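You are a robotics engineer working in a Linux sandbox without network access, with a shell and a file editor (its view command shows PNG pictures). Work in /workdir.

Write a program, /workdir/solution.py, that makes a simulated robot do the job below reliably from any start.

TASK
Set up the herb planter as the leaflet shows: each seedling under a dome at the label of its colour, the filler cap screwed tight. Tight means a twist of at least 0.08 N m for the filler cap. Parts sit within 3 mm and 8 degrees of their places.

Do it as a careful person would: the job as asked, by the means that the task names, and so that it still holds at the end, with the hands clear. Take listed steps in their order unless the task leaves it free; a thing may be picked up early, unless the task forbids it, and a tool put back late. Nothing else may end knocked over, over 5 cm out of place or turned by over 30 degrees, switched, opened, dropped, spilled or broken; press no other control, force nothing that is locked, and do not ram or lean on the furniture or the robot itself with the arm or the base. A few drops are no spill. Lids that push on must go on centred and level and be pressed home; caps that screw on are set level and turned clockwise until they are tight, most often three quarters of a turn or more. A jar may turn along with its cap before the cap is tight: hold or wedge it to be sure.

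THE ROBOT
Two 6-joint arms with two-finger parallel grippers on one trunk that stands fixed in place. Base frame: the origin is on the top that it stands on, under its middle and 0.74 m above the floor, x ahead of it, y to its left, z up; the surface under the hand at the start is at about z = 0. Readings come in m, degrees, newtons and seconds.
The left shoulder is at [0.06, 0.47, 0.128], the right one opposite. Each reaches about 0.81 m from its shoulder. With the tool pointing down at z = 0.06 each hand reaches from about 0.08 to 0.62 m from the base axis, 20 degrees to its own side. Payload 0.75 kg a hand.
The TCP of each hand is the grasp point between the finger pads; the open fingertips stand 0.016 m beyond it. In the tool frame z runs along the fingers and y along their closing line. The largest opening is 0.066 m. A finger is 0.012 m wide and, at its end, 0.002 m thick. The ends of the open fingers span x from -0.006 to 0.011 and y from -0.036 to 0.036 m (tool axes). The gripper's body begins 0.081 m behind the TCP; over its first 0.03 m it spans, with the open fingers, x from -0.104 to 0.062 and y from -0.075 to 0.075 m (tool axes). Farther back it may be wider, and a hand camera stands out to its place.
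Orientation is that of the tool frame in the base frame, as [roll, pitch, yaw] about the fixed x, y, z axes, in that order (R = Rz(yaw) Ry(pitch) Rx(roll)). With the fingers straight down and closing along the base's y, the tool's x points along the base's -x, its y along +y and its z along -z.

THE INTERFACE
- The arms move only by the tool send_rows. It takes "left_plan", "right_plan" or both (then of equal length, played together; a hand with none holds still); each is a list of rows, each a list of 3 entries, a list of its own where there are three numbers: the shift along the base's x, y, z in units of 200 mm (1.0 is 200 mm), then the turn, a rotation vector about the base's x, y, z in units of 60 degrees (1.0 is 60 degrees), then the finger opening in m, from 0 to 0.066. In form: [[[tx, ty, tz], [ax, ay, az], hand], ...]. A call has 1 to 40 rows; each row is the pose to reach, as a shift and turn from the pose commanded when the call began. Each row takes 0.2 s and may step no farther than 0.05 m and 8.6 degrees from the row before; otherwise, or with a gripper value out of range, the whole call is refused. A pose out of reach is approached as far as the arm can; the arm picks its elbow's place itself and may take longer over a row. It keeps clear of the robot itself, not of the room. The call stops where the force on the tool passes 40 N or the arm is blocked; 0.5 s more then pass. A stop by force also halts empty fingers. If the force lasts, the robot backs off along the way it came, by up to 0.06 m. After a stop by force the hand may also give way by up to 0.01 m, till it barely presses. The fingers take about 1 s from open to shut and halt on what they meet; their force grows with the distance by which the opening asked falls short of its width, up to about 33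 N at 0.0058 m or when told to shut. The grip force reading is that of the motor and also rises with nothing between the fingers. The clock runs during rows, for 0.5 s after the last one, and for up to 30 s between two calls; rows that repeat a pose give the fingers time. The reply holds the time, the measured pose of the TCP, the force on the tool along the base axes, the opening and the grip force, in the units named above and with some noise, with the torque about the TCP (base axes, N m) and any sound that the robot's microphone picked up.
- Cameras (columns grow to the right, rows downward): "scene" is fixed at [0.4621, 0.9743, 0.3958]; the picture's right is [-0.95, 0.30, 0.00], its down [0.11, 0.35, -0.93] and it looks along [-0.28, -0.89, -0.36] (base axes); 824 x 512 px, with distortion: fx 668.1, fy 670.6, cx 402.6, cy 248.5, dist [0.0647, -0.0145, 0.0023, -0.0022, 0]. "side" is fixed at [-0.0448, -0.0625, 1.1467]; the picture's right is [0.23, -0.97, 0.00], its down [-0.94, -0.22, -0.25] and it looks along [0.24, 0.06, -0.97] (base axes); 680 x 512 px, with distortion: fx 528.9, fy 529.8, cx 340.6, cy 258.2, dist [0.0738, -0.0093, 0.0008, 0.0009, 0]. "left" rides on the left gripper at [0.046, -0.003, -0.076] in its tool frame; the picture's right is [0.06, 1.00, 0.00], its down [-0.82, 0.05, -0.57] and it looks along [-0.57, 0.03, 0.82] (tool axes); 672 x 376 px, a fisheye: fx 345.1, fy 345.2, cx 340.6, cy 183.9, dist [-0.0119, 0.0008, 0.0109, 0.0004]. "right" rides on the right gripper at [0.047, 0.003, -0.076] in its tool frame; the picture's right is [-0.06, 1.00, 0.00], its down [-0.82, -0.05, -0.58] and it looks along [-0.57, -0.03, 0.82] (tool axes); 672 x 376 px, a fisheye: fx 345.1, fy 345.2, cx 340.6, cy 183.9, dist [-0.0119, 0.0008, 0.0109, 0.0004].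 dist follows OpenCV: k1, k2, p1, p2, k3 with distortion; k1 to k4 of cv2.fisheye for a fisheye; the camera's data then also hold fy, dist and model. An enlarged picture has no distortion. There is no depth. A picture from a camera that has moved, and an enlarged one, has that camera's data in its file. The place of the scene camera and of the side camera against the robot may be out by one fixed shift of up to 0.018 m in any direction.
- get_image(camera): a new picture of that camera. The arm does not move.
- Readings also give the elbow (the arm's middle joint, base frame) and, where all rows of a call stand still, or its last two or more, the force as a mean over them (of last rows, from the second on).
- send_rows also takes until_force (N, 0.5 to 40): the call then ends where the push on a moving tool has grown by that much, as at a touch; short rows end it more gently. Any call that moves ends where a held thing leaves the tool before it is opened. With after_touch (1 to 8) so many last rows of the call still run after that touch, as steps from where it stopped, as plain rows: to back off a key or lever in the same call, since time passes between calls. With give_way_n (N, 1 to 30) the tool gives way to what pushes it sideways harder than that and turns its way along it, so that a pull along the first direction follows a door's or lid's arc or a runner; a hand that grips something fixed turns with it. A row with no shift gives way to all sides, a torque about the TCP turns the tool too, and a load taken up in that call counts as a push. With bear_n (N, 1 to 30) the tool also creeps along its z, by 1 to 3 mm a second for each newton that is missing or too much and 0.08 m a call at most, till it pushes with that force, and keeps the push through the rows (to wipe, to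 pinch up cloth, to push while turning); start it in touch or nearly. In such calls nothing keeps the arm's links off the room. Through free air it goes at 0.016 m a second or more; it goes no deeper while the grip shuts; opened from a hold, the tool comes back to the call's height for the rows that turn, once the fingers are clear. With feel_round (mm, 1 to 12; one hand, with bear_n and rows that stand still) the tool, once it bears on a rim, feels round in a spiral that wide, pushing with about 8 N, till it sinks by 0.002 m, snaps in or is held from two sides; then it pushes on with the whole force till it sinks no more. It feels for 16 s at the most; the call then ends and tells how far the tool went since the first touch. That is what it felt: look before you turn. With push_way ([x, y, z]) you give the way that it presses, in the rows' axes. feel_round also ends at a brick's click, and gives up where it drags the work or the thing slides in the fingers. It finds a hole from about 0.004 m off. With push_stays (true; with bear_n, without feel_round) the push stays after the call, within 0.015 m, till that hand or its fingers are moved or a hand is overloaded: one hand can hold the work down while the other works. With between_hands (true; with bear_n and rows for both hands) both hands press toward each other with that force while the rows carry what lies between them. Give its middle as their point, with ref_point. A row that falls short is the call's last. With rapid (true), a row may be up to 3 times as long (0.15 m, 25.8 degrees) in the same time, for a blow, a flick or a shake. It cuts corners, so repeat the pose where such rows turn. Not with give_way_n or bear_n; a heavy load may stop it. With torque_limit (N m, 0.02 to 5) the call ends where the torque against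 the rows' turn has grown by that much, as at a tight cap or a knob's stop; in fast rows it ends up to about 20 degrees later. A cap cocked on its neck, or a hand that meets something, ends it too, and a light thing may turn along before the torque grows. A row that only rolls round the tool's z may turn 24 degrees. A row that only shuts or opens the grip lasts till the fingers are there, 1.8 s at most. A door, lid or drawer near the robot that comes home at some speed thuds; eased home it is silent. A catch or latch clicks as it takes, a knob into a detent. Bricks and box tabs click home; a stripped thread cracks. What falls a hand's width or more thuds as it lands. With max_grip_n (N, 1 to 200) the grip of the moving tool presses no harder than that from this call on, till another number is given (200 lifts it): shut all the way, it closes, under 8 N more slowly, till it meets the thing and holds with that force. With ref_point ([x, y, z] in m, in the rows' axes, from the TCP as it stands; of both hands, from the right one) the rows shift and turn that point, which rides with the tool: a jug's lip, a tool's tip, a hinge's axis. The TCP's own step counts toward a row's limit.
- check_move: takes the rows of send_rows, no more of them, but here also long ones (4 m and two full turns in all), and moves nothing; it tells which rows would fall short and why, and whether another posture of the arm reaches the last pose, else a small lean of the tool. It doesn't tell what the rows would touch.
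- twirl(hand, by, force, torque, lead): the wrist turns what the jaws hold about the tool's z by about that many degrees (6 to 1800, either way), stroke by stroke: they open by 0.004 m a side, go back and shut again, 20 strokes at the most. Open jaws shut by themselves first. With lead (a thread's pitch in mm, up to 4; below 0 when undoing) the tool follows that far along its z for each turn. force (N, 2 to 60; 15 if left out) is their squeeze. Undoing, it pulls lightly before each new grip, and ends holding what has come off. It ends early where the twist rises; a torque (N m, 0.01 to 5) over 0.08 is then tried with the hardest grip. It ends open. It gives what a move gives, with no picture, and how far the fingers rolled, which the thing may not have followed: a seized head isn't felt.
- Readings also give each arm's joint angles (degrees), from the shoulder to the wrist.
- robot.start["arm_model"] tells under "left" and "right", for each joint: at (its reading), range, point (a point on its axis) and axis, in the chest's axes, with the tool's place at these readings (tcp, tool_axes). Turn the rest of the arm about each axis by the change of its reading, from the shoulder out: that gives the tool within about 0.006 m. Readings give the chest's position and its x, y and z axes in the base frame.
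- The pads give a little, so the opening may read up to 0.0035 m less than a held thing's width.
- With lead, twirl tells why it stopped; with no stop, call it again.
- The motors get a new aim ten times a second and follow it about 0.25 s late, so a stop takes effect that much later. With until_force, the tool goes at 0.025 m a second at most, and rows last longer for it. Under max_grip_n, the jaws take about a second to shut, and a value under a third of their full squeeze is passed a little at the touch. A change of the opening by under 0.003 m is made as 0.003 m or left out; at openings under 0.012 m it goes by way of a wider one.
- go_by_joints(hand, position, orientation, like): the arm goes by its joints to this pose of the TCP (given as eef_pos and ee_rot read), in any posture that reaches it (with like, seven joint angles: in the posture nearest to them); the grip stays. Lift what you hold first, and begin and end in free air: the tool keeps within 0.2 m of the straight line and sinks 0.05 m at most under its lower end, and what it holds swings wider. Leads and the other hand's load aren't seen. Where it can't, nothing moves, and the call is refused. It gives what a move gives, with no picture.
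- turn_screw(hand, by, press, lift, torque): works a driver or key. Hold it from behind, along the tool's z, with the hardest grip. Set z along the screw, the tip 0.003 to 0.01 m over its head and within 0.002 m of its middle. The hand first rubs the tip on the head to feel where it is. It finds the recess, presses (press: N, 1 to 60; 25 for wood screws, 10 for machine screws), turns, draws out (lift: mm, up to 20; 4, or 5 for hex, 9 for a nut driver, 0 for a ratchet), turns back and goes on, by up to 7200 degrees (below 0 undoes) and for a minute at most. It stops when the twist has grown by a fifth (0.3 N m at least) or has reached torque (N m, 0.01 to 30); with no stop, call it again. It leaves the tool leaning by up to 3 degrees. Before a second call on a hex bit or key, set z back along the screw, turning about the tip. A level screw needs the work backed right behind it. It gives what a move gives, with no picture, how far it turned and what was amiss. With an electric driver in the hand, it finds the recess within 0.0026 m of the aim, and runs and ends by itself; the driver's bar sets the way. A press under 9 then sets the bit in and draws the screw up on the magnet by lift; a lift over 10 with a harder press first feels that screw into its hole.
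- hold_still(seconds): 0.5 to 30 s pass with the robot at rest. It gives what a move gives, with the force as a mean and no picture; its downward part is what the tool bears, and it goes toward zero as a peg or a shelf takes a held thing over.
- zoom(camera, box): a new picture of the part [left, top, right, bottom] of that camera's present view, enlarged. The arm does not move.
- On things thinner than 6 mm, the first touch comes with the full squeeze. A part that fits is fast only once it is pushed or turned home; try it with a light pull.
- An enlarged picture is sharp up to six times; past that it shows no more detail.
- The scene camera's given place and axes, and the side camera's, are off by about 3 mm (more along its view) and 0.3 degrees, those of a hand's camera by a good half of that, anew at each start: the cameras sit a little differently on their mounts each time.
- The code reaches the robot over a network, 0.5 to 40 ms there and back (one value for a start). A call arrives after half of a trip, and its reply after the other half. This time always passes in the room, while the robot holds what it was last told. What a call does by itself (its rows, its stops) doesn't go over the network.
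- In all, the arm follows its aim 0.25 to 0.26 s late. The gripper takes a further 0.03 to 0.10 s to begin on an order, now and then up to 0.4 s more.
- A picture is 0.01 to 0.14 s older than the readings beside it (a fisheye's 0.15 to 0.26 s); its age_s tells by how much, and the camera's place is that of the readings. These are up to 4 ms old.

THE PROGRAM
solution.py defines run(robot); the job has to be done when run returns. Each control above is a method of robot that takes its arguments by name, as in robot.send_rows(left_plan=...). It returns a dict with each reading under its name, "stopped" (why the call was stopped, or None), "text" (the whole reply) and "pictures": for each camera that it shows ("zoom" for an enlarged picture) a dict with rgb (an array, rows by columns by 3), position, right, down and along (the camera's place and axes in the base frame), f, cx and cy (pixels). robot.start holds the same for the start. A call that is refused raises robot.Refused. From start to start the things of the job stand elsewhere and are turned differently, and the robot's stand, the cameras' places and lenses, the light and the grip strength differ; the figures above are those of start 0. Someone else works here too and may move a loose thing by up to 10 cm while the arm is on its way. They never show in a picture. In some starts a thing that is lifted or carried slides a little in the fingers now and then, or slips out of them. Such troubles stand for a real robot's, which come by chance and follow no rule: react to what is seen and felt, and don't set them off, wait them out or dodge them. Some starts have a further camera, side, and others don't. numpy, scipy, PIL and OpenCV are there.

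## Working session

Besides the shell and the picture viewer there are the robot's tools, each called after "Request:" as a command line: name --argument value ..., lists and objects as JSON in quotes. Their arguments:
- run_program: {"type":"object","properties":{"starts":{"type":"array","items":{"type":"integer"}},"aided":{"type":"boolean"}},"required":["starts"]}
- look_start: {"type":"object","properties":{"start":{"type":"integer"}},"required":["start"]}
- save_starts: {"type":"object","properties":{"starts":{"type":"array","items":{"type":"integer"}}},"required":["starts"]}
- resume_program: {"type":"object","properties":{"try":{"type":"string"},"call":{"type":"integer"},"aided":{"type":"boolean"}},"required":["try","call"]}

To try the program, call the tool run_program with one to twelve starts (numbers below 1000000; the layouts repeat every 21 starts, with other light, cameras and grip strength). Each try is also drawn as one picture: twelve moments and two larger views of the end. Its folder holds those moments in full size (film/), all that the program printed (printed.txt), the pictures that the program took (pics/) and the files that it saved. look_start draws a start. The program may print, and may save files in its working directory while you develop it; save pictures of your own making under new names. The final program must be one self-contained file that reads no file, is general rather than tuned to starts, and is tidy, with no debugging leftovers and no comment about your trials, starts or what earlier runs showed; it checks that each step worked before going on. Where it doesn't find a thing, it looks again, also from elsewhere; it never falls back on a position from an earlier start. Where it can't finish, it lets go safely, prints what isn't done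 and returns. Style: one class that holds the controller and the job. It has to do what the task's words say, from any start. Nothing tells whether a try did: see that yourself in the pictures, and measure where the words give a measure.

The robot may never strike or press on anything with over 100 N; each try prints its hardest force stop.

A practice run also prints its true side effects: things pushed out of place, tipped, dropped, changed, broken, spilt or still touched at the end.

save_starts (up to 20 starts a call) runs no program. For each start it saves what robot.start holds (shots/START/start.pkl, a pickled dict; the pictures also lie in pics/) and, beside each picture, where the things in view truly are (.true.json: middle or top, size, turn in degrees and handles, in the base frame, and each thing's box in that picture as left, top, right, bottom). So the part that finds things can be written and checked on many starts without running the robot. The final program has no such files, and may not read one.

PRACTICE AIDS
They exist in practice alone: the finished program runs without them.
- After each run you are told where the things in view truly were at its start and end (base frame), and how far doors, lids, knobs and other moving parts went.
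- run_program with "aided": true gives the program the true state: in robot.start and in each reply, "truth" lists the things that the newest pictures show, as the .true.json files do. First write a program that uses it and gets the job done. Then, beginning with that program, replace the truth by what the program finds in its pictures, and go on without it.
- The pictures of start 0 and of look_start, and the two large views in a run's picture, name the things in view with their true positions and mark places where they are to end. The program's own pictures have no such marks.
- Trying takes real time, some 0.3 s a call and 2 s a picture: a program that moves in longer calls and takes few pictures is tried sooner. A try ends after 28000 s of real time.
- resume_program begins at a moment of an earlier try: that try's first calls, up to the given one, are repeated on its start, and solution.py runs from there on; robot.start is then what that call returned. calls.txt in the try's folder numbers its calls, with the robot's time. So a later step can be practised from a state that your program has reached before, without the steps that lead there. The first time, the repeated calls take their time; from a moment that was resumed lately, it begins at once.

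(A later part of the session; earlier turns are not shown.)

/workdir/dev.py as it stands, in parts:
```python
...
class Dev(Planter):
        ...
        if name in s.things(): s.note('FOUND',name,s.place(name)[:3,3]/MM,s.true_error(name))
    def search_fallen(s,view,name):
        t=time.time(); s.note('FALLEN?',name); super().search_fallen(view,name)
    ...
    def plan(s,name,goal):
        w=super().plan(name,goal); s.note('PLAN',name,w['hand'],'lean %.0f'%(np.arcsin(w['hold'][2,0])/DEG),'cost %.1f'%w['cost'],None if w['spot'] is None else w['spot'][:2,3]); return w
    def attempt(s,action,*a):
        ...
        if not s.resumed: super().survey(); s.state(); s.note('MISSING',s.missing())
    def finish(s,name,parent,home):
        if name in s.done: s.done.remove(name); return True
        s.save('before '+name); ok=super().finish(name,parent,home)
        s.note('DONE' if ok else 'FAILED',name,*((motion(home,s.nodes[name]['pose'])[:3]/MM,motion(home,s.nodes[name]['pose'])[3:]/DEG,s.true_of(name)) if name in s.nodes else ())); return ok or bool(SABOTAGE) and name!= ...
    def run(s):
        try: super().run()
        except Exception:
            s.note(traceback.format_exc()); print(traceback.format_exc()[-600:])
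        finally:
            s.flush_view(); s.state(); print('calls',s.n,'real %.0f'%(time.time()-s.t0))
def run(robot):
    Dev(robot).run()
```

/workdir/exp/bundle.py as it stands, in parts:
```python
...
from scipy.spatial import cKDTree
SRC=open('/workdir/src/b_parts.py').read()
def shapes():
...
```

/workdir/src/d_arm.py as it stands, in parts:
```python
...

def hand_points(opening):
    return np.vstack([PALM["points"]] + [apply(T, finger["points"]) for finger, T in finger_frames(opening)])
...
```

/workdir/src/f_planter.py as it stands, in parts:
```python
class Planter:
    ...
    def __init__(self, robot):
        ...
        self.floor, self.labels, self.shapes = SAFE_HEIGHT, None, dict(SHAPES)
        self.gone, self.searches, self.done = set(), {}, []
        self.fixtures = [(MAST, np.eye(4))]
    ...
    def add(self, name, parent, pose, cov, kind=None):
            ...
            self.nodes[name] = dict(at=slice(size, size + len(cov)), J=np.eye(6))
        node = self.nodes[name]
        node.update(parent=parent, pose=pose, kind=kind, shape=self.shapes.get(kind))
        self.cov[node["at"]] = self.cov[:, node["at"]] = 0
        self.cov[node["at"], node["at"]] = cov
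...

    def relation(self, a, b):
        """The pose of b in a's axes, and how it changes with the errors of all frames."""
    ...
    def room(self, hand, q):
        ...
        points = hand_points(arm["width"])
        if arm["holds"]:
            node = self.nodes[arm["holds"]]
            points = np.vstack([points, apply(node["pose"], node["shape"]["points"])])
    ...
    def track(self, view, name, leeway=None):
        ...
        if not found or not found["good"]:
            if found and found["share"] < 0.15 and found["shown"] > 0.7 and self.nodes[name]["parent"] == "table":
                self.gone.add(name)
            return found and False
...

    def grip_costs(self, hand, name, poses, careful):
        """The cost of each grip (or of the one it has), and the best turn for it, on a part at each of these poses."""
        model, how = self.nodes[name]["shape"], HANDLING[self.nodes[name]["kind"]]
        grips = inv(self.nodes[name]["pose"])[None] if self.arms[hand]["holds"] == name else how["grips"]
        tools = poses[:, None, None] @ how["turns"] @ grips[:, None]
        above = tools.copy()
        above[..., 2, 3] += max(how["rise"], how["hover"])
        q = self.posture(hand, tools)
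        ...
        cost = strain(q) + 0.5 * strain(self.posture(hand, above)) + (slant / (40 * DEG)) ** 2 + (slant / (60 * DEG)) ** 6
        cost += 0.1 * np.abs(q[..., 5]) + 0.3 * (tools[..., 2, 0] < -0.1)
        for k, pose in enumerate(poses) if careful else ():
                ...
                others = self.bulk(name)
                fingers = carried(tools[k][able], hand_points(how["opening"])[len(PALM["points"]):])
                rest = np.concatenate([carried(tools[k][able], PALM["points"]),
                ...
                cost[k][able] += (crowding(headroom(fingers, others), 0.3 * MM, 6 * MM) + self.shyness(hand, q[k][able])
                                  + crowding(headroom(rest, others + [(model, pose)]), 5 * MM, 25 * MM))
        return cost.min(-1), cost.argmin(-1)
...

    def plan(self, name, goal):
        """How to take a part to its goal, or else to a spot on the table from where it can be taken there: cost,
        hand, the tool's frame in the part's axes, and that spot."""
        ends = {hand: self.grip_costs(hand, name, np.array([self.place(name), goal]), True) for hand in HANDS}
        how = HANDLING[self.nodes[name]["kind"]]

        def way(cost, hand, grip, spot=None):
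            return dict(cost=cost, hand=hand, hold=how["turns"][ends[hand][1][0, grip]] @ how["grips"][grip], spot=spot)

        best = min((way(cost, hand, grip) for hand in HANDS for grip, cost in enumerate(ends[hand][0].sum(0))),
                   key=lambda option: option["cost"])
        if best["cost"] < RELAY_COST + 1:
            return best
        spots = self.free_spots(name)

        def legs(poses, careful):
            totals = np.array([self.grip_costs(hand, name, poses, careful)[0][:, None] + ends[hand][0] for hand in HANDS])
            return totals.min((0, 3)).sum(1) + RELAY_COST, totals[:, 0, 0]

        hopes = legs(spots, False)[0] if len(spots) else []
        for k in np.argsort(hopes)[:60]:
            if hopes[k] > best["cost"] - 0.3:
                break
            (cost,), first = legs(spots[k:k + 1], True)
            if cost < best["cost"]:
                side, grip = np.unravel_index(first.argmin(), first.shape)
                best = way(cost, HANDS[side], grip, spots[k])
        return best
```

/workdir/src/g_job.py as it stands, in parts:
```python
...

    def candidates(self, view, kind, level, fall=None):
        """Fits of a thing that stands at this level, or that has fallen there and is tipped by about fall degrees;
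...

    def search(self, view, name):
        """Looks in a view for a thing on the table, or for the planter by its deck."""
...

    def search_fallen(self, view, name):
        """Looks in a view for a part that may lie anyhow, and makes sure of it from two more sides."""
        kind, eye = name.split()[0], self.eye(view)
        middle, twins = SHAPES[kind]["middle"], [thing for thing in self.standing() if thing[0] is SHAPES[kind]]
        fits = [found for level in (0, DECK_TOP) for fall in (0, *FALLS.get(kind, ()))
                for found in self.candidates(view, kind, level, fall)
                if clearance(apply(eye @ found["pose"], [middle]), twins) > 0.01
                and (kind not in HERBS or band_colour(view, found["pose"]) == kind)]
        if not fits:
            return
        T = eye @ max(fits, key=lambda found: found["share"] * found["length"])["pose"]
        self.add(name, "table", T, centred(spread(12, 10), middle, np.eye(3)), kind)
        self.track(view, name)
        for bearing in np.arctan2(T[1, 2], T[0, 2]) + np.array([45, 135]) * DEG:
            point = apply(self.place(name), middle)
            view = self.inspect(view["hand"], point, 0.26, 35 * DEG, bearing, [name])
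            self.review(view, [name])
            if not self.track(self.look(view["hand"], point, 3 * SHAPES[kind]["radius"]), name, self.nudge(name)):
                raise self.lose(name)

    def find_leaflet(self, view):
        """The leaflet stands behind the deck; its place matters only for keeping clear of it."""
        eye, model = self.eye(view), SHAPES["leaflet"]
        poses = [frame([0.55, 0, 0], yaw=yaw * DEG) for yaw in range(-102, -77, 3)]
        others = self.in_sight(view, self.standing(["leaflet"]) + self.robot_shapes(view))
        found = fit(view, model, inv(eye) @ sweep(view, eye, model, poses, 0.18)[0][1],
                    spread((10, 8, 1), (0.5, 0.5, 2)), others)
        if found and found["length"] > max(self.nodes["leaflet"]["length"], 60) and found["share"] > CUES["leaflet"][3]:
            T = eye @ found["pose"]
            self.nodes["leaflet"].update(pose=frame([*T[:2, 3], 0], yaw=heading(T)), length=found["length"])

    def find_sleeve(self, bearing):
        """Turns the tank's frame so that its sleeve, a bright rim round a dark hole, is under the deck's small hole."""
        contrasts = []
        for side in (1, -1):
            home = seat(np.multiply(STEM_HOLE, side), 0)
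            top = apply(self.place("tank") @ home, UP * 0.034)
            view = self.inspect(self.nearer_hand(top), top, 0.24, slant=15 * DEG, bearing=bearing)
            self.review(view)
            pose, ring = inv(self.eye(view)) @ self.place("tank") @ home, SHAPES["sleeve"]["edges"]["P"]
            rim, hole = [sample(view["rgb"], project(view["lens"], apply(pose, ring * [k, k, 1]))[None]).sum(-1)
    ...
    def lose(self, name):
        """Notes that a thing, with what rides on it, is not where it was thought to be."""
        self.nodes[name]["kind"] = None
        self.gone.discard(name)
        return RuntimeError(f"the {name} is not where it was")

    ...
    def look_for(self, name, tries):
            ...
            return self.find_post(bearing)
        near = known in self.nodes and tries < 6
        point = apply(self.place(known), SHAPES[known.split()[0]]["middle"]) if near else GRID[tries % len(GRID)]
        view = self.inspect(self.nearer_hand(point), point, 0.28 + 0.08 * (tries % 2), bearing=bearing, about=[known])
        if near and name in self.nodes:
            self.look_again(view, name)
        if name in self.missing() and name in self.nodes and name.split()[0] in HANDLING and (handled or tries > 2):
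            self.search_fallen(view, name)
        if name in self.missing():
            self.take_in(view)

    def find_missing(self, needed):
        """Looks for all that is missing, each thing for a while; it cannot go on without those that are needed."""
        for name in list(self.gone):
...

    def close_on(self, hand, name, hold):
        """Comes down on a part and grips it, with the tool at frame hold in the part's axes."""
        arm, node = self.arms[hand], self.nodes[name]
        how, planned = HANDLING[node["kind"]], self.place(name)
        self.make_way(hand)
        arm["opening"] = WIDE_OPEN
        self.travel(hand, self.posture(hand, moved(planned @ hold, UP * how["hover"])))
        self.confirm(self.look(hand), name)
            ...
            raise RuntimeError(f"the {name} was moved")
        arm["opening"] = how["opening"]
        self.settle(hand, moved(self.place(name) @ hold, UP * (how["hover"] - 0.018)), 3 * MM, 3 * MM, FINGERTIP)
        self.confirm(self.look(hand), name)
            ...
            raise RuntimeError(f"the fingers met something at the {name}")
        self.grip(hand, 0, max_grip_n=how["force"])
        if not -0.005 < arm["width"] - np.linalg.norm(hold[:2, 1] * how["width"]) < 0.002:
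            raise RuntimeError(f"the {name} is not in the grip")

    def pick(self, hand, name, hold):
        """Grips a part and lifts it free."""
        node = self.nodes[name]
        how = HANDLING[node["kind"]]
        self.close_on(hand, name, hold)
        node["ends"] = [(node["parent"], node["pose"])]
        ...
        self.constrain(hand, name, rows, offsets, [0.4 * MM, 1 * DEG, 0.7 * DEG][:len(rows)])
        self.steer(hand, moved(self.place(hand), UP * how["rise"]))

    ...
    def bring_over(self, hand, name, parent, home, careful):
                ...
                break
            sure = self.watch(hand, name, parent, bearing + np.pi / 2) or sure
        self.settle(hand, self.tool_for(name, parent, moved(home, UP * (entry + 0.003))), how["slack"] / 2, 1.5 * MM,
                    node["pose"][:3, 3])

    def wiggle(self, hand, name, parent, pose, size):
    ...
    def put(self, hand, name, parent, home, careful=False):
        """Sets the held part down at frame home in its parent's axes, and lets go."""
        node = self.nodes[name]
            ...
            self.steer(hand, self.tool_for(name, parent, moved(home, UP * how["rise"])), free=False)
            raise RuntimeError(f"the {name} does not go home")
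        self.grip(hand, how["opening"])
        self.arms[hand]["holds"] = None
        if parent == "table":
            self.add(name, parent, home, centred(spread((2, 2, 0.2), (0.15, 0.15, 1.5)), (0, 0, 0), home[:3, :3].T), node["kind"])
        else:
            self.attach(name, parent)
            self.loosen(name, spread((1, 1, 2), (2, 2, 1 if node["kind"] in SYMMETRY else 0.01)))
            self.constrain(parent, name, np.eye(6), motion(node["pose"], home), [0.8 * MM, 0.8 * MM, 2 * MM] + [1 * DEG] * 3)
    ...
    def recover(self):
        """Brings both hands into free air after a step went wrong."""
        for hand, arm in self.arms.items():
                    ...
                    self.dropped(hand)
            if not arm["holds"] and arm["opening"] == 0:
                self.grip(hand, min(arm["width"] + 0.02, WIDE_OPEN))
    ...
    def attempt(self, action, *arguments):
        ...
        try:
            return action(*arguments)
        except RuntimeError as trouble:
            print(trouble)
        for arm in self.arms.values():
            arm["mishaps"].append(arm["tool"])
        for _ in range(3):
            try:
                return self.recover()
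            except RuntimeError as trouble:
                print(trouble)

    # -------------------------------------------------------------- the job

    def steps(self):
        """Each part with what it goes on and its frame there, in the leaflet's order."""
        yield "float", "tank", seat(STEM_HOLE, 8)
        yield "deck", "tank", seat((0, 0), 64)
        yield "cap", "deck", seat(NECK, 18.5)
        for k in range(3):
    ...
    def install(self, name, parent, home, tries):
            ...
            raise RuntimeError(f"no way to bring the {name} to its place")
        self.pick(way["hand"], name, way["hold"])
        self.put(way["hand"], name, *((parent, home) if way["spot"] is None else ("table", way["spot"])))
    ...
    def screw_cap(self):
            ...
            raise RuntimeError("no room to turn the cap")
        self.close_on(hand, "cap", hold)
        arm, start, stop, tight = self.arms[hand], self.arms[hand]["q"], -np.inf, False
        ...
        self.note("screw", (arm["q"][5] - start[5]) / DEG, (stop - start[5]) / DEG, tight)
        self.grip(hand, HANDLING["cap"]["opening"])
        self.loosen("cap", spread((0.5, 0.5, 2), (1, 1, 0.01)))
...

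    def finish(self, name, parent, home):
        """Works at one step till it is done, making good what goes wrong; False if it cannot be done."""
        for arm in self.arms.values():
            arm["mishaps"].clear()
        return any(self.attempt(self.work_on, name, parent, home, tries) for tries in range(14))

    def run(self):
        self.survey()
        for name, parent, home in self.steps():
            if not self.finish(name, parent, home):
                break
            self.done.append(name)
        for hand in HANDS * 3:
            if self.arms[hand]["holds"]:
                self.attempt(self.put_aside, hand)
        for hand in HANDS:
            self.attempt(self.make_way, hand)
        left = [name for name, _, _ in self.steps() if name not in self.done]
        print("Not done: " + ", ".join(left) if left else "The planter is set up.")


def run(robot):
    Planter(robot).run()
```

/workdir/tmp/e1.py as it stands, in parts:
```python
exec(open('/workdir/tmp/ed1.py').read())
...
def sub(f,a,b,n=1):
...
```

```bash
cd /workdir && cat > tmp/ed2.py <<'EOF'
import os; os.chdir('/workdir/src')
A='a_geom.py'; B='b_parts.py'; C='c_vision.py'; D='d_arm.py'; E='e_ways.py'; F='f_planter.py'; G='g_job.py'; DEV='../dev.py'
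def sub(f,a,b,n=1):
    s=open(f).read(); assert s.count(a)==n,(f,a,s.count(a)); open(f,'w').write(s.replace(a,b))
def between(f,a,b,new):
    s=open(f).read(); i=s.index(a); j=s.index(b,i); open(f,'w').write(s[:i]+new+s[j:])
EOF
cat > tmp/e2.py <<'EOF'
exec(open('/workdir/tmp/ed2.py').read())
sub(B,'''    profile = [(0, 0, "blue"), (16.6, 0, "blue"), (16.6, 16, "blue", 1.6), (0, 16, "none")]
    return shape([drum([(16.8, 0), (16.8, 16)], "blue")], [], [lathe(profile, spacing=1.0)])''',
'''    profile = [(13.4, 12, "blue"), (13.4, 0, "blue"), (16.6, 0, "blue"), (16.6, 16, "blue", 1.6), (0, 16, "none")]
    return shape([drum([(16.8, 0), (16.8, 16)], "blue")], [], [lathe(profile, spacing=1.0, creases=(1,))])''')
sub(E,'''# How far from upright a part that fell may lean on something, and how far it is tipped when it lies (degrees).
FALLS = {"cup": (35, 72.4), "dome": (35, 90), "cap": (45, 90),''','''# How far a part that fell is tipped (degrees): leaning on something, lying, and upside down.
FALLS = {"cup": (35, 72.4, 180), "dome": (35, 90, 136), "cap": (45, 90, 180),''')
sub(E,'''HANDLING = {''','''def upturned(kind, depth, width):
    """How a part that has come to rest upside down is gripped, that far (mm) over its foot."""
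    height = SHAPES[kind]["high"][2]
    how, flip = handling(kind, height / MM - depth, width, 25, 0, 40, 2.0), frame(UP * height, rot([np.pi, 0, 0]))
    return dict(how, grips=flip @ how["grips"], point=apply(flip, how["point"]))


UPTURNED = {"cup": upturned("cup", 20, 41), "dome": upturned("dome", 20, 57.4), "cap": upturned("cap", 13, 33.2)}
HANDLING = {''')
between(E,'''    tipped = frame(R=rot([lean * DEG, 0, 0]))''','''def hull_mask''','''    faces = [frame(R=rot([lean * DEG, 0, 0])) @ frame(yaw=spin) for spin in (0, np.pi / 2)[:1 + (kind in SYMMETRY)]]
    return np.vstack([joint(2, np.arange(0, 360 if lean < 180 else 1, stride) * DEG)
                      @ moved(T, -UP * apply(T, SHAPES[kind]["corners"])[:, 2].min()) for T in faces])


''')
# node["how"]
sub(F,'''shape=self.shapes.get(kind))''','''shape=self.shapes.get(kind), how=HANDLING.get(kind))''')
sub(F,'''model, how = self.nodes[name]["shape"], HANDLING[self.nodes[name]["kind"]]''','''model, how = self.nodes[name]["shape"], self.nodes[name]["how"]''')
sub(F,'''        cost += 0.1 * np.abs(q[..., 5]) + 0.3 * (tools[..., 2, 0] < -0.1)''','''        cost += 0.1 * np.abs(q[..., 5]) + 0.3 * (tools[..., 2, 0] < -0.1) + (tools[..., 2, 1] / 0.25) ** 2''')
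s=open(F).read(); i=s.index('    def plan(self'); open(F,'w').write(s[:i]+'''    def plan(self, name, goal):
        """How to take a part to its goal, or else to a spot on the table that brings it nearer to that: cost, hand,
        the tool's frame in the part's axes, and that spot. One that is upside down is first laid on its side."""
        node, tipped = self.nodes[name], tilt(self.place(name))
        upside_down = tipped > 115 * DEG and node["kind"] in UPTURNED
        how = node["how"] = (UPTURNED if upside_down else HANDLING)[node["kind"]]

        def costs(poses, careful):
            return np.stack([self.grip_costs(hand, name, poses, careful) for hand in HANDS], 2)

        (here, onward), (turns, _) = costs(np.array([self.place(name), goal]), True)

        def way(cost, spot=None):
            side, grip = np.unravel_index(cost.argmin(), cost.shape)
            return dict(cost=cost.min(), hand=HANDS[side], spot=spot,
                        hold=how["turns"][int(turns[side, grip])] @ how["grips"][grip])

        def by_way_of(spot_costs):
            rest = 0 if upside_down else (spot_costs + onward).min((-2, -1), keepdims=True)
            return here + spot_costs + RELAY_COST + rest

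        best = way(here + onward)
        spots = self.free_spots(name) if best["cost"] > RELAY_COST + 1 else ()
        if len(spots):
            rough = costs(spots, False)[0]
            if tipped > 20 * DEG:
                onward = np.minimum(onward, rough[spots[:, 2, 2] > 0.99].min(0, initial=np.inf) + RELAY_COST + 1)
            hopes = by_way_of(rough).min((1, 2))
            for k in np.argsort(hopes)[:60]:
                if hopes[k] > best["cost"] - 0.3:
                    break
                best = min(best, way(by_way_of(costs(spots[k:k + 1], True)[0, 0]), spots[k]), key=lambda way: way["cost"])
        return best
''')
s=open(G).read()
s=s.replace('HANDLING[node["kind"]]','node["how"]').replace('HANDLING[self.nodes[name]["kind"]]','self.nodes[name]["how"]')
open(G,'w').write(s)
sub(G,'''        node = self.nodes[name]
        how = node["how"]
''','''        node, how = self.nodes[name], self.nodes[name]["how"]
''',2)
sub(F,'''            if found and found["share"] < 0.15 and found["shown"] > 0.7 and self.nodes[name]["parent"] == "table":
                self.gone.add(name)''','''            if found and found["share"] < 0.2 and found["shown"] > 0.7 and self.loose(name):
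                self.gone.add(name)''')
sub(F,'''    def relation(self, a, b):''','''    def loose(self, name):
        """Whether a thing stands on the table, or has been set in its place and bears nothing."""
        bears = any(node["parent"] == name for node in self.nodes.values())
        return self.nodes[name]["parent"] == "table" or name in self.done and not bears

    def relation(self, a, b):''')
sub(G,'''        self.nodes[name]["kind"] = None
        self.gone.discard(name)
''','''        if name in self.done and self.loose(name):
            self.done.remove(name)
        self.nodes[name]["kind"] = None
        self.gone.discard(name)
''')
# let_go
sub(G,'''            raise RuntimeError(f"the {name} does not go home")
        self.grip(hand, how["opening"])
''','''            raise RuntimeError(f"the {name} does not go home")
        self.let_go(hand, name, parent, home)

    def let_go(self, hand, name, parent, home):
        """Leaves the held part at frame home in its parent's axes."""
        node = self.nodes[name]
        self.grip(hand, node["how"]["opening"])
''')
sub(G,'''"""Sets the held part down at frame home in its parent's axes, and lets go."""''','''"""Sets the held part down at frame home in its parent's axes."""''')
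between(G,'''            if arm["holds"]:
                self.grip(hand, 0)''','''            if not arm["holds"] and arm["opening"] == 0:''','''            if name := arm["holds"]:
                self.grip(hand, 0)
                parent, home = self.nodes[name]["ends"][-1]
                off = motion(self.place(parent) @ home, self.place(name))
                if arm["width"] < self.nodes[name]["how"]["width"].min() - 0.005:
                    self.dropped(hand)
                elif np.linalg.norm(off[:2]) < 3 * MM and abs(off[2]) < 7 * MM:
                    self.let_go(hand, name, parent, home)
''')
sub(G,'''"""Brings both hands into free air after a step went wrong."""''','''"""Brings both hands into free air after a step went wrong; a part that is all but seated is left there."""''')
sub(G,'''            sure = self.watch(hand, name, parent, bearing + np.pi / 2) or sure
''','''            sure = self.watch(hand, name, parent, bearing + np.pi / 2) or sure
        if parent != "table" and self.doubt(parent, name)[0] > 1.3 * how["slack"]:
            raise RuntimeError(f"the {name} cannot be lined up with its seat")
''')
# search
between(G,'    def candidates(','    def search(self','''    def best_fit(self, view, kind, poses, leeway):
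        """Of the fits of a thing near each of these poses, the best that is good enough, in a list."""
        others = self.in_sight(view, self.standing() + self.robot_shapes(view))
        fits = [fit(view, self.shapes[kind], inv(self.eye(view)) @ T, leeway, others) for T in poses]
        fits = [found for found in fits if found and found["share"] > CUES[kind][3] + 0.05 and found["shown"] > 0.55
                and found["pinned"] > 0.06 * found["length"]]
        return sorted(fits, key=lambda found: found["share"] * found["length"])[-1:]

    def candidates(self, view, kind, level, fall=None):
        """Fits of a thing that stands at this level, or that has fallen there and is tipped by about fall degrees;
        the best one for each patch of its colour in a view."""
        model, eye = self.shapes[kind], self.eye(view)
        colour, height, width = GLASS_CUE if kind == "dome" and fall and fall > 90 else CUES[kind][:3]
        alike = [(other, T) for other, T in self.standing(["tank", "deck"] if level else [])
                 if other is SHAPES["leaflet"] or colour in other["colours"] or colour == "glass"]
        H = self.relation("table", view["hand"] + " camera")[1][3:]
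        skew_view = np.sqrt(np.trace(H @ self.cov @ H.T) / 3) / DEG + 0.3
        leeway = spread((6, 6, 2 + 4 * skew_view), (skew_view, skew_view, 4 if kind in SYMMETRY else 0.01))
        if fall is not None:
            leeway = centred(spread(8, 10), model["middle"], np.eye(3))
        rests = frame(UP * level) @ resting(kind, fall, 15 if fall else 10)
        patches = carried(rests, np.array([[*model["middle"][:2], height * MM]]))[:, 0]
        for spot in cue_spots(view, eye, colour, width, patches[0, 2], self.in_sight(view, alike + self.robot_shapes(view))):
            poses = [moved(T, spot - patch) for T, patch in zip(rests, patches)]
            ranked = sweep(view, eye, model, poses, model["radius"] * 0.9 if width >= 20 else 0.03)
            yield from self.best_fit(view, kind, [T for score, T in ranked[:4 if len(poses) > 20 else 2] if score > 0.25], leeway)

''')
sub(E,'def cue_spots(view, eye, kind, height, known):','def cue_spots(view, eye, colour, width, height, known):')
sub(E,'''    """Places at a height where a patch of a thing's colour shows that the known things do not explain."""
    colour, _, width, _ = CUES[kind]
''','''    """Places at a height where a patch of a colour shows that the known things do not explain."""
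''')
sub(E,'''# How many turns about its own z''','''GLASS_CUE = ("glass", 30, 45)  # for a dome whose knob is underneath
# How many turns about its own z''')
between(G,'    def search_fallen(','    def find_leaflet(','''    def search_fallen(self, view, name):
        """Looks in a view for a part that may lie anyhow, and makes sure of it from more sides."""
        node, kind, eye = self.nodes[name], name.split()[0], self.eye(view)
        middle, last, ends = SHAPES[kind]["middle"], (node["parent"], node["pose"]), node.get("ends", [])
        leeway, former = centred(spread(8, 10), middle, np.eye(3)), apply(self.place(name), middle)
        twins = [thing for thing in self.standing() if thing[0] is SHAPES[kind]]
        fits = self.best_fit(view, kind, [self.place(parent) @ pose for parent, pose in [last, *ends]], self.nudge(name))
        fits += [found for level in (0, DECK_TOP) for fall in (0, *FALLS.get(kind, ()))
                 for found in self.candidates(view, kind, level, fall)]

        def promise(found):
            point = apply(eye @ found["pose"], middle)
            if clearance(point[None], twins) < 0.01 or kind in HERBS and band_colour(view, found["pose"]) != kind:
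                return 0
            refuted = sum(np.linalg.norm(point - other) < 0.025 for other in self.refuted)
            return found["share"] ** 3 * found["length"] * np.exp(-np.linalg.norm(point - former) / 0.3 - refuted / 2)

        if not any(map(promise, fits)):
            return
        self.add(name, "table", eye @ max(fits, key=promise)["pose"], 2 * leeway, kind)
        self.track(view, name)
        if not self.attempt(self.verify, view["hand"], name):
            self.refuted.append(apply(self.place(name), middle))
            self.add(name, *last, leeway, kind)
            raise self.lose(name)
        for parent, pose in ends:
            if np.linalg.norm(motion(self.place(parent) @ pose, self.place(name))[:3]) < 6 * MM:
                self.attach(name, parent)

    def verify(self, hand, name):
        """Whether a part shows where it is thought to be, from two sides out of three."""
        model, T, seen = self.nodes[name]["shape"], self.place(name), []
        for bearing in np.arctan2(T[1, 2], T[0, 2]) + np.array([45, 135, 90, 0]) * DEG:
            point = apply(self.place(name), model["middle"])
            self.review(self.inspect(hand, self.in_the_open(point, name), 0.26, 35 * DEG, bearing, [name]), [name])
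            seen.append(self.track(self.look(hand, point, 3 * model["radius"]), name, self.nudge(name)))
            if 2 in (seen.count(True), seen.count(False)):
                break
        return seen.count(True) == 2

    def in_the_open(self, point, name):
        """A point of a thing, raised till no other thing is round or over it."""
        column = point + np.outer(np.arange(15), UP * 0.01)
        covered = np.flatnonzero(clearance(column[:-1, None], self.standing([name])) < 0.01)
        return column[covered.max(initial=-1) + 1]

''')
between(G,'''        near = known in self.nodes and tries < 6''','''    def find_missing''','''        near = known in self.nodes and tries < 6
        point = apply(self.place(known), SHAPES[known.split()[0]]["middle"]) if near else GRID[tries % len(GRID)]
        point = self.in_the_open(point, known)
        view = self.inspect(self.nearer_hand(point), point, 0.28 + 0.08 * (tries % 2), bearing=bearing, about=[known])
        if near and name in self.nodes and not handled:
            self.look_again(view, name)
        if name in self.missing() and name in self.nodes and name.split()[0] in HANDLING and (handled or tries > 2):
            self.search_fallen(view, name)
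        if name in self.missing():
            self.take_in(view)

''')
sub(F,'''self.gone, self.searches, self.done = set(), {}, []''','''self.gone, self.searches, self.refuted, self.done, self.trouble = set(), {}, [], [], None''')
between(G,'''        try:
            return action(*arguments)''','''    # -------------------------------------------------------------- the job''','''        try:
            return action(*arguments)
        except RuntimeError as trouble:
            self.tell(trouble)
        for arm in self.arms.values():
            arm["mishaps"].append(arm["tool"])
        for _ in range(3):
            try:
                return self.recover()
            except RuntimeError as trouble:
                self.tell(trouble)

    def tell(self, trouble):
        if str(trouble) != self.trouble:
            print(trouble)
        self.trouble = str(trouble)

''')
between(G,'''    def finish(self''','''def run(robot)''','''    def finish(self, name, parent, home):
        """Works at one step till it is done, making good what goes wrong; False if it cannot be done."""
        self.refuted.clear()
        for arm in self.arms.values():
            arm["mishaps"].clear()
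        if any(self.attempt(self.work_on, name, parent, home, tries) for tries in range(14)):
            self.done.append(name)
        return name in self.done

    def remaining(self):
        return [(name, parent, home) for name, parent, home in self.steps() if name not in self.done]

    def look_over(self, hand):
        """Looks at the finished planter; a part that has left its place is to be done again."""
        self.make_way(hand)
        self.review(self.inspect(hand, apply(self.place("deck"), UP * 0.06), 0.34, 45 * DEG, about=self.things()))
        for name in self.gone & set(self.done):
            self.tell(self.lose(name))

    def run(self):
        self.survey()
        for _ in range(2 * len(self.remaining())):
            if not self.remaining():
                for hand in HANDS:
                    self.attempt(self.look_over, hand)
            if not self.remaining() or not self.finish(*self.remaining()[0]):
                break
        for hand in HANDS * 3:
            if self.arms[hand]["holds"]:
                self.attempt(self.put_aside, hand)
        for hand in HANDS:
            self.attempt(self.make_way, hand)
        left = [name for name, _, _ in self.remaining()]
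        print("Not done: " + ", ".join(left) if left else "The planter is set up.")


''')
between(DEV,'''    def finish(s,''','''    def run(s)''','''    def finish(s,name,parent,home):
        s.save('before '+name); ok=super().finish(name,parent,home)
        s.note('DONE' if ok else 'FAILED',name,*((motion(home,s.nodes[name]['pose'])[:3]/MM,motion(home,s.nodes[name]['pose'])[3:]/DEG,s.true_of(name)) if name in s.nodes else ()))
        if not ok and SABOTAGE and name!='deck': s.__dict__.setdefault('skipped',[]).append(name); return True
        return ok
    def remaining(s):
        sk=s.__dict__.get('skipped',[]); return [x for x in super().remaining() if x[0] not in sk and x[1] not in sk]
''')
EOF
python3 tmp/e2.py && cat exp/smoke.py exp/dry.py exp/lyingtest.py
```

```text
exec(open('/workdir/exp/rp.py').read())
import time
P,log=load('012',23); t=time.time()
for n,v in views(P,log,62):
    if v['blur']==1:
        P.find_tips(v); P.take_in(v)
        if n<8 and 'deck' in P.things(): P.find_leaflet(v)
print('missing',P.missing(),'%.0fs'%(time.time()-t))
P,log=load('012',27,250)
for a in P.arms.values(): a['mishaps']=[]
P.nodes['purple']['kind']=None
def stop(*a,**k): raise StopIteration
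P.inspect=stop
for n,v in views(P,log,255):
    if n<251: continue
    P.review(v); t=time.time()
    try: P.search_fallen(v,'purple'); print(n,'none')
    except StopIteration: T=P.place('purple'); print(n,apply(T,SHAPES['purple']['middle'])/MM,tilt(T)/DEG,np.arctan2(T[1,2],T[0,2])/DEG,[ (u['centre'],u['tilt']) for u in P.truth if 'shiso' in u['name']],'%.1fs'%(time.time()-t))
    P.nodes['purple']['kind']=None
# dry run: a perfect robot with blank pictures, to catch coding errors
import sys,os,pickle
os.chdir('/workdir/tmp'); exec(open('/workdir/solution.py').read())
class R:
    class Refused(Exception): pass
    def __init__(s,k):
        import json,glob
        s.start=pickle.load(open(f'/workdir/shots/{k}/start.pkl','rb')); s.T={h:read_frame(s.start,h) for h in HANDS}; s.w={h:.066 for h in HANDS}
        out=[]
        for f in sorted(glob.glob(f'/workdir/shots/{k}/pics/*.true.json')):
            for t in json.load(open(f))['things']:
                if not any(u['name']==t['name'] and np.allclose(u['centre'],t['centre'],atol=.003) for u in out): out.append(t)
        s.start['truth']=out; s.M={h:inv(s.T[h])@camera_frame(s.start['pictures'][h]) for h in HANDS}
    def reply(s):
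        r=dict(stopped=None,text='',t=0,left_ft_torque=0,right_ft_torque=0,left_contact_force=0,right_contact_force=0)
        for h in HANDS: r.update({h+'_eef_pos':s.T[h][:3,3],h+'_ee_rot':Rotation.from_matrix(s.T[h][:3,:3]).as_euler('xyz',degrees=True),h+'_grip_width':s.w[h]})
        return r
    def send_rows(s,**k):
        for h in HANDS:
            if h+'_plan' in k:
                rows=k[h+'_plan']; p,Q=np.zeros(3),np.eye(3); assert len(rows)<=40
                for a,b,c in rows:
                    P,W=np.array(a)*.2,rot(np.array(b)*60*DEG); assert np.linalg.norm(P-p)<=.05 and np.linalg.norm(rotvec(W@Q.T))<=8.6*DEG; p,Q=P,W
                s.T[h]=frame(s.T[h][:3,3]+p,Q@s.T[h][:3,:3]); s.w[h]=c or D.cur
        return dict(s.reply(),stopped='torque' if 'torque_limit' in k and np.random.rand()<.3 else None)
    def twirl(s,**k): return s.reply()
    def get_image(s,camera):
        C=s.T[camera]@s.M[camera]; return dict(text='',pictures={camera:dict(s.start['pictures'][camera],position=C[:3,3],right=C[:3,0],down=C[:3,1],along=C[:3,2])})
    def zoom(s,camera,box): return dict(text='',pictures=dict(zoom=s.get_image(camera)['pictures'][camera]))
class Dry(Dev):
    def track(s,view,name,leeway=None): return True
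    def search(s,view,name):
        kind=name.split()[0]; c=[t for t in s.truth if KIND.get(t['name'])==kind.replace('stand','post')]; t=c[min(len(c)-1,int(name[-1])-1 if ' ' in name else 0)]
        s.add(name,'table',truthT(t),spread(1,1),kind)
    def find_leaflet(s,view):
        lf=pickle.load(open('/workdir/exp/leaf.pkl','rb'))[int(sys.argv[1])]; s.k=getattr(s,'k',0)+1
        if s.k>3: s.nodes['leaflet'].update(pose=frame([lf[1],lf[2],0],yaw=lf[3]),length=100)
    def read_labels(s,view): s.labels=list(HERBS)
    def find_sleeve(s,view): super().find_sleeve(view); s.add("sleeve","tank",seat(STEM_HOLE,0),spread(.1,.1),"sleeve")
    def find_post(s,view): super().find_post(view); s.search(view,'post')
    def screw_cap(s): super().screw_cap(); return True
    def leads(s,hand,q): return np.zeros(6),np.zeros(6)
    def learn_leads(s,*a): pass
    def close_on(s,hand,name,hold): s.cur=np.linalg.norm(hold[:2,1]*HANDLING[s.nodes[name]['kind']]['width']); super().close_on(hand,name,hold)
D=Dry(R(int(sys.argv[1]))); D.run()
import sys
args=sys.argv[1:]; __name__='x'
exec(open('/workdir/exp/plantest.py').read())
rng=np.random.default_rng(1)
for k in map(int,args):
    P=world(k); out=[]; t0=time.time()
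    jobs=[('float','tank',seat(STEM_HOLE,4)),('deck','tank',seat((0,0),64)),('cap','deck',seat(NECK,17))]
    jobs+=[('cup %d'%(i+1),'deck',seat(HOLES[i],-22)) for i in range(3)]+[(HERBS[i],'cup %d'%(i+1),seat((0,0),3)) for i in range(3)]
    jobs+=[('dome %d'%(i+1),'cup %d'%(i+1),seat((0,0),39)) for i in range(3)]+[('post','deck',seat(SOCKET,14)),('hood','post',seat((0,0),134))]
    for name,parent,home in jobs:
        kind=name.split()[0]
        if name not in P.nodes or parent not in P.nodes: continue
        goal=P.place(parent)@home; start=P.place(name)
        if kind in FALLS and name not in('cup 1','cup 3','dome 1','dome 3','green','yellow'):
            for _ in range(200):
                p=start[:3,3]+(goal-start)[:3,3]*rng.uniform(0,.5)+rng.standard_normal(3)*.04; p[2]=0
                T=frame(p,yaw=rng.uniform(0,7))@resting(kind,FALLS[kind][1],360)[0]
                if clearance(apply(T,SHAPES[kind]['points']),P.bulk(name))>.003: break
            P.add(name,'table',T,spread(1,1),kind); txt=[]
            for leg in range(3):
                w=P.plan(name,goal); txt.append('%.1f'%w['cost']+('' if w['spot'] is None else 'L' if tilt(w['spot'])>.3 else 'U'))
                if w['spot'] is None: break
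                P.add(name,'table',w['spot'],spread(1,1),kind)
            out.append(kind+' '+'>'.join(txt)+' %d'%round(np.arcsin(w['hold'][2,0])/DEG))
        P.add(name,parent,home,spread(1,1),kind)
    print(k,' | '.join(out),'%.0fs'%(time.time()-t0),flush=True)
```

```bash
cd /workdir && cat > tmp/e3.py <<'EOF'
exec(open('/workdir/tmp/ed2.py').read())
sub(E,''' point=np.array([*at, floor + 5]) * MM,
                hover=SHAPES[kind]["high"][2] + (22 - floor) * MM)''',''' point=np.array([*at, floor + 5]) * MM)''')
sub(F,'''max(how["rise"], how["hover"])''','''how["rise"]''')
sub(G,'''    def close_on(self''','''    def above(self, name, tool, height):
        """The tool's frame, lifted till the fingertips are that far over a part's top."""
        top = apply(self.place(name), self.nodes[name]["shape"]["corners"])[:, 2].max()
        return moved(tool, UP * (top + height - apply(tool, FINGERTIP)[2]))

    def close_on(self''')
sub(G,'''moved(planned @ hold, UP * how["hover"])''','''self.above(name, planned @ hold, 0.022)''')
sub(G,'''moved(self.place(name) @ hold, UP * (how["hover"] - 0.018))''','''self.above(name, self.place(name) @ hold, 0.005)''')
sub(G,'''moved(self.place(hand), UP * self.nodes[name]["how"]["hover"])''','''self.above(name, self.place(hand), 0.022)''')
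EOF
python3 tmp/e3.py; grep -n hover src/*.py dev.py exp/dry.py; python3 - <<'EOF'
s=open('/workdir/exp/lyingtest.py').read()
s=s.replace("T=frame(p,yaw=rng.uniform(0,7))@resting(kind,FALLS[kind][1],360)[0]","T=frame(p,yaw=rng.uniform(0,7))@resting(kind,FALLS[kind][-1],360)[-rng.integers(2)]").replace("range(3):\n                w=","range(5):\n                w=")
open('/workdir/exp/lyingtest.py','w').write(s)
EOF
(python3 exp/lyingtest.py 0 3 4 7 > tmp/l1.txt 2>&1 &  python3 exp/lyingtest.py 2 9 14 12 > tmp/l2.txt 2>&1; wait); cat tmp/l1.txt tmp/l2.txt
```

```text
0 float 5.2 52 | cap 5.4L>7.4L>3.8 52 | cup 10.9L>2.3 -38 | purple 4.6L>2.9 -45 | dome 3.9L>3.4 -45 | post inf 75 63s
3 float inf 75 | cap 5.4L>7.1L>3.5 -45 | cup 7.2L>2.2 -38 | purple 2.8 -38 | dome 2.5L>3.8 -52 | post 6.7 68 83s
4 float inf 75 | cap 5.4L>5.4 52 | cup 7.2L>3.2 52 | purple 2.9 -38 | dome 2.5L>7.5 68 | post 4.2 -52 83s
7 float inf 75 | cap 5.4L>6.1 60 | cup 7.2L>2.2 -38 | purple 4.2 -45 | dome 2.5L>3.4 -45 | post 4.1 45 88s
2 float inf 75 | cap 5.3L>7.2 68 | cup 7.2L>2.4 -38 | purple 3.8 52 | dome 2.6L>4.9 52 | post 7.9 68 84s
9 float 7.0 -68 | cap 5.4L>6.2 68 | cup 7.2L>2.1 -38 | purple 2.8 -38 | dome 2.5L>inf 75 | post 7.5L>4.0 -52 92s
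14 float 9.3L>4.6 52 | cap inf -75 | cup 7.2L>4.2L>2.2 -38 | purple 5.7L>2.9 -45 | dome 2.5L>inf 75 | post 4.1 45 118s
12 float inf 75 | cap 5.5L>3.8 45 | cup 7.5L>2.4 38 | purple 4.4L>2.8 -38 | dome 2.6L>inf 75 | post 3.6 -52 89s
```

```bash
cd /workdir && cat > tmp/e4.py <<'EOF'
exec(open('/workdir/tmp/ed2.py').read())
between(E,'def handling(','def seat(','''def grips_on(kind, floor, width, at=(0, 0), flipped=False):
    """Grips on a part from above, or with flipped from its foot, at many leans: each the tool's frame in the part's
    axes, the width between the fingers, their opening before, and the point that they pinch. The fingers go as
    far as height floor; width is the part's measure there along y, or along x and y if both serve (mm)."""
    base, grips = frame(np.array([*at, floor]) * MM, rot([np.pi * flipped, 0, 0])), []
    for lean in np.arange(-75, 76, 7.5) * DEG:
        axes = tool_axes(0, lean)
        x, _, z = (FINGERS[0]["points"] @ axes.T).T / MM
        back = axes[0] @ [3.5 + np.clip(lean / (8 * DEG), -2, 2), 0, 17]
        if abs(lean) > 35 * DEG:  # the fingertips must not reach the table under a part that lies on it
            back = np.sign(lean) * ((np.sign(lean) * x).max() - min(np.min(width) / 3, 6))
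        for k, yaw in enumerate(np.arange(0, 360 / SYMMETRY.get(kind, 24), 180 / np.size(width)) * DEG):
            span = np.ravel(width)[-1 - k % np.size(width)] * MM
            grips.append(dict(hold=base @ frame(yaw=yaw) @ frame(np.array([-back, 0, -z.min()]) * MM, axes), width=span,
                              opening=min(WIDE_OPEN, span + 0.02), point=apply(base, UP * 5 * MM)))
    return grips


def handling(kind, floor, width, force, entry, rise, slack, twist=0.0, at=(0, 0)):
    """How a part is gripped and fitted. It meets its seat entry above home, where it may be slack off the middle,
    and is free at rise (all mm). Where it sticks it is twisted to and fro by twist degrees."""
    count = SYMMETRY.get(kind, 24)
    return dict(grips=grips_on(kind, floor, width, at), turns=joint(2, np.arange(count) * 2 * np.pi / count),
                force=force, entry=entry * MM, rise=rise * MM, slack=slack * MM, twist=twist * DEG)


HANDLING = {"float": handling("float", 69, 7.8, 25, 26, 78, 1.2),
            "deck": handling("deck", 18, 26, 200, 23, 45, 1.5, 0.4, SOCKET),
            "cap": handling("cap", 3, 33.2, 20, 6, 30, 1.2),
            "cup": handling("cup", 41.5, 51.4, 15, 10, 50, 2.0),
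            "dome": handling("dome", 58.5, 14, 20, 9, 55, 1.5),
            "post": handling("post", 132, (20, 12), 200, 27, 45, 1.2, 2.0),
            "hood": handling("hood", 15.5, (34, 26), 200, 26, 42, 1.2, 2.0),
            **{herb: handling(herb, 46, 38.2, 15, 10, 58, 2.0) for herb in HERBS}}
# Further grips for parts that have fallen over.
SPARE_GRIPS = {"float": grips_on("float", 34, 7.8), "post": grips_on("post", 95, (20, 12)),
               "cup": grips_on("cup", 20, 41, flipped=True), "cap": grips_on("cap", 13, 33.2, flipped=True),
               "dome": grips_on("dome", 22, 57.4) + grips_on("dome", 20, 57.4, flipped=True)}


''')
sub(F,'''    def grip_costs(self, hand, name, poses, careful):
        """The cost of each grip (or of the one it has), and the best turn for it, on a part at each of these poses."""
        model, how = self.nodes[name]["shape"], self.nodes[name]["how"]
        grips = inv(self.nodes[name]["pose"])[None] if self.arms[hand]["holds"] == name else how["grips"]
        tools = poses[:, None, None] @ how["turns"] @ grips[:, None]
''','''    def grip_costs(self, hand, name, poses, careful, grips=None):
        """The cost of each grip (or of the one it has), and the best turn for it, on a part at each of these poses."""
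        node, how = self.nodes[name], self.nodes[name]["how"]
        grips = grips or [dict(node["grip"], hold=inv(node["pose"]))]
        opening = max(grip["opening"] for grip in grips)
        tools = poses[:, None, None] @ how["turns"] @ np.array([grip["hold"] for grip in grips])[:, None]
''')
sub(F,'hand_points(how["opening"])','hand_points(opening)')
sub(F,'others + [(model, pose)]','others + [(node["shape"], pose)]')
s=open(F).read(); i=s.index('    def plan(self'); open(F,'w').write(s[:i]+'''    def plan(self, name, goal):
        """How to take a part to its goal, or else to a spot on the table that brings it nearer to that: cost, hand,
        grip and that spot. A part that has fallen over may need two such stops."""
        node, tipped = self.nodes[name], tilt(self.place(name)) > 20 * DEG
        grips = node["how"]["grips"] + SPARE_GRIPS.get(node["kind"], []) * int(tipped)

        def costs(poses, careful):
            return np.stack([self.grip_costs(hand, name, poses, careful, grips) for hand in HANDS], 2)

        (here, onward), (turns, _) = costs(np.array([self.place(name), goal]), True)

        def way(cost, spot=None):
            side, k = np.unravel_index(cost.argmin(), cost.shape)
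            hold = node["how"]["turns"][int(turns[side, k])] @ grips[k]["hold"]
            return dict(cost=cost.min(), hand=HANDS[side], grip=dict(grips[k], hold=hold), spot=spot)

        def by_way_of(spot_costs):
            return here + spot_costs + RELAY_COST + (spot_costs + onward).min((-2, -1), keepdims=True)

        best = way(here + onward)
        spots = self.free_spots(name) if best["cost"] > RELAY_COST + 1 else ()
        if len(spots):
            rough = np.concatenate([costs(some, False)[0] for some in np.array_split(spots, len(spots) // 200 + 1)])
            if tipped:
                onward = np.minimum(onward, rough[spots[:, 2, 2] > 0.99].min(0, initial=np.inf) + RELAY_COST + 1)
            hopes = by_way_of(rough).min((1, 2))
            for k in np.argsort(hopes)[:60]:
                if hopes[k] > best["cost"] - 0.3:
                    break
                best = min(best, way(by_way_of(costs(spots[k:k + 1], True)[0, 0]), spots[k]), key=lambda way: way["cost"])
        return best
''')
sub(G,'''    def close_on(self, hand, name, hold):
        """Comes down on a part and grips it, with the tool at frame hold in the part's axes."""
        arm, node = self.arms[hand], self.nodes[name]
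        how, planned = node["how"], self.place(name)
''','''    def close_on(self, hand, name, grip):
        """Comes down on a part and takes this grip on it."""
        arm, hold, planned = self.arms[hand], grip["hold"], self.place(name)
''')
sub(G,'''        arm["opening"] = how["opening"]''','''        arm["opening"] = grip["opening"]''')
sub(G,'''max_grip_n=how["force"])
        if not -0.005 < arm["width"] - np.linalg.norm(hold[:2, 1] * how["width"]) < 0.002:''','''max_grip_n=self.nodes[name]["how"]["force"])
        if not -0.005 < arm["width"] - grip["width"] < 0.002:''')
sub(G,'''    def pick(self, hand, name, hold):
        """Grips a part and lifts it free."""
        node, how = self.nodes[name], self.nodes[name]["how"]
        self.close_on(hand, name, hold)
        node["ends"] = [(node["parent"], node["pose"])]''','''    def pick(self, hand, name, grip):
        """Grips a part and lifts it free."""
        node = self.nodes[name]
        self.close_on(hand, name, grip)
        node.update(grip=grip, ends=[(node["parent"], node["pose"])])''')
sub(G,'how["point"]','grip["point"]',2)
sub(G,'''moved(self.place(hand), UP * how["rise"])''','''moved(self.place(hand), UP * node["how"]["rise"])''')
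sub(G,'node["how"]["opening"]','node["grip"]["opening"]')
sub(G,'self.nodes[name]["how"]["width"].min() - 0.005','self.nodes[name]["grip"]["width"] - 0.005')
sub(G,'way["hold"])','way["grip"])')
sub(G,'''        self.close_on(hand, "cap", hold)''','''        grip = dict(HANDLING["cap"]["grips"][0], hold=hold)
        self.close_on(hand, "cap", grip)''')
sub(G,'HANDLING["cap"]["opening"]','grip["opening"]')
sub(DEV,"w['hold'][2,0]","w['grip']['hold'][2,0]")
sub(DEV,"'cost %.1f'%w['cost'],None if w['spot'] is None else w['spot'][:2,3]","'w %.0f z %.0f'%(w['grip']['width']/MM,w['grip']['point'][2]/MM),'cost %.1f'%w['cost'],None if w['spot'] is None else (w['spot'][:2,3].round(2).tolist(),round(tilt(w['spot'])/DEG))")
sub('../exp/plantest.py',"w['hold']","w['grip']['hold']",2)
sub('../exp/lyingtest.py',"w['hold']","w['grip']['hold']")
sub('../exp/dry.py',"def close_on(s,hand,name,hold): s.cur=np.linalg.norm(hold[:2,1]*HANDLING[s.nodes[name]['kind']]['width']); super().close_on(hand,name,hold)","def close_on(s,hand,name,grip): s.cur=grip['width']; super().close_on(hand,name,grip)")
EOF
python3 tmp/e4.py; (python3 exp/lyingtest.py 0 3 4 7 > tmp/l1.txt 2>&1 &  python3 exp/lyingtest.py 2 9 14 12 > tmp/l2.txt 2>&1; wait); cat tmp/l1.txt tmp/l2.txt
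```

```text
Still running in the background as job /tmp/bash_jobs.1000/d532ec2ecab1 (pid 7928).
```

```bash
cd /workdir && cat tmp/l1.txt tmp/l2.txt; free -m; top -bn1 | head -12
```

```text
0 float 5.2 52 | cap 8.9L>3.4 45 | cup 13.9L>2.3 -38 | purple 4.6L>2.9 -45 | dome 7.2L>3.3 -45 | post 6.4 60 143s
3 float inf 75 | cap 9.0L>3.5 -45 | cup 9.4L>2.1 -38 | purple 2.8 -38 | dome 6.2L>3.6 -45 | post 5.0 -60 216s
4 float inf 75 | cap 8.9L>3.4 45 | cup 9.3L>2.2 38 | purple 2.9 -38 | dome 5.9L>3.3 -45 | post 4.2 -52 193s
2 float inf 75 | cap 9.0L>3.6 -45 | cup 9.3L>2.3 -38 | purple 3.8 52 | dome 6.0L>3.4 -45 | post 6.4 60 256s
9 float 7.0L>4.6 52 | cap 9.0L>3.6 -45 | cup 9.3L>2.1 -38 | purple 2.8 -38 | dome 6.0L>3.5 45 | post 5.8 60 193s
               total        used        free      shared  buff/cache   available
Mem:            3984         588        3279          13         357        3395
Swap:              0           0           0
top - 19:52:41 up  7:06,  0 users,  load average: 2.84, 2.94, 2.51
Tasks: 85 total, 3 running, 82 sleep, 0 d-sleep, 0 stopped, 0 zombie
%Cpu(s): 83.0 us,  6.4 sy,  0.0 ni,  0.0 id,  0.0 wa,  0.0 hi,  0.0 si, 10.6 st 
MiB Mem :   3984.7 total,   3217.3 free,    651.1 used,    357.7 buff/cache     
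MiB Swap:      0.0 total,      0.0 free,      0.0 used.   3333.6 avail Mem 

  PID USER      PR  NI    VIRT    RES    SHR S  %CPU  %MEM     TIME+ COMMAND
 7934 agent     20   0  503868 147980  45920 R  94.2   3.6   9:49.95 python3.13
 7933 agent     20   0  624872 269012  45908 R  80.7   6.6   9:21.85 python3.13
   15 root      20   0       0      0      0 I   4.5   0.0   0:07.53 rcu_preem+
 8059 agent     20   0    8484   5604   3348 R   4.5   0.1   0:00.01 top
    1 root      10 -10   69340  14272   9960 S   0.0   0.3   4:38.14 process_a+
```

```bash
cd /workdir && kill -- -$(cat /tmp/bash_jobs.1000/d532ec2ecab1/pid); cat > tmp/t1.py <<'EOF'
__name__='x'
exec(open('/workdir/exp/plantest.py').read())
T=resting('float',96.8,360)[0]; print(apply(T,[[0,0,0],[0,0,.04],[0,0,.074]])/MM)
for fam in (HANDLING['float']['grips'],SPARE_GRIPS['float']):
    out=[]
    for g in fam:
        tools=T@HANDLING['float']['turns']@g['hold']; k=tools[:,2,2].argmin(); t=tools[k]
        f=apply(t,hand_points(g['opening'])[len(PALM['points']):])[:,2].min(); p=apply(t,PALM['points'])[:,2].min()
        lean=np.arcsin(g['hold'][2,0])/DEG
        if abs(lean)>35: out.append('%d: sl %.0f f %.1f p %.0f'%(round(lean),np.arccos(-t[2,2])/DEG,f/MM,p/MM))
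    print(' | '.join(out))
P=world(3)
for yaw in range(0,360,60):
    P.add('float','table',frame([.3,-.3,0],yaw=yaw*DEG)@T,spread(1,1),'float')
    g=HANDLING['float']['grips']+SPARE_GRIPS['float']
    c=P.grip_costs('right','float',P.place('float')[None],True,g)[0][0]; print(yaw,clearance(apply(P.place('float'),SHAPES['float']['points']),P.bulk('float')).round(3),[(k,round(x,1)) for k,x in enumerate(c) if np.isfinite(x)])
EOF
python3 tmp/t1.py
```

```text
[[  0.     0.    14.05]
 [  0.   -39.72   9.31]
 [  0.   -73.48   5.28]]
75: sl 22 f 1.7 p 58 | 68: sl 29 f 2.1 p 47 | 60: sl 37 f 2.2 p 35 | 52: sl 44 f 2.3 p 23 | 45: sl 52 f 2.4 p 10 | 38: sl 59 f 2.5 p -3 | -38: sl 59 f 2.5 p -31 | -45: sl 52 f 2.4 p -12 | -52: sl 44 f 2.3 p 8 | -60: sl 37 f 2.2 p 27 | -68: sl 29 f 2.1 p 45 | -75: sl 22 f 1.6 p 63
75: sl 22 f 5.8 p 62 | 68: sl 29 f 6.2 p 51 | 60: sl 37 f 6.3 p 39 | 52: sl 44 f 6.4 p 27 | 45: sl 52 f 6.5 p 14 | 38: sl 59 f 6.6 p 1 | -38: sl 59 f 6.6 p -26 | -45: sl 52 f 6.5 p -7 | -52: sl 44 f 6.4 p 12 | -60: sl 37 f 6.3 p 31 | -68: sl 29 f 6.2 p 50 | -75: sl 22 f 5.8 p 67
0 0.021 [(0, np.float64(1.4)), (1, np.float64(1.8)), (19, np.float64(1.4)), (20, np.float64(1.1)), (21, np.float64(2.3)), (22, np.float64(2.5)), (23, np.float64(2.9)), (24, np.float64(3.4)), (25, np.float64(4.6)), (39, np.float64(2.5)), (40, np.float64(2.2)), (41, np.float64(2.0))]
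60 -0.006 []
120 0.019 [(18, np.float64(1.6)), (19, np.float64(1.0)), (20, np.float64(0.9)), (39, np.float64(1.3)), (40, np.float64(0.7)), (41, np.float64(0.4))]
180 -0.002 []
240 0.026 [(21, np.float64(2.9)), (22, np.float64(2.1)), (23, np.float64(3.4))]
300 -0.01 []
```

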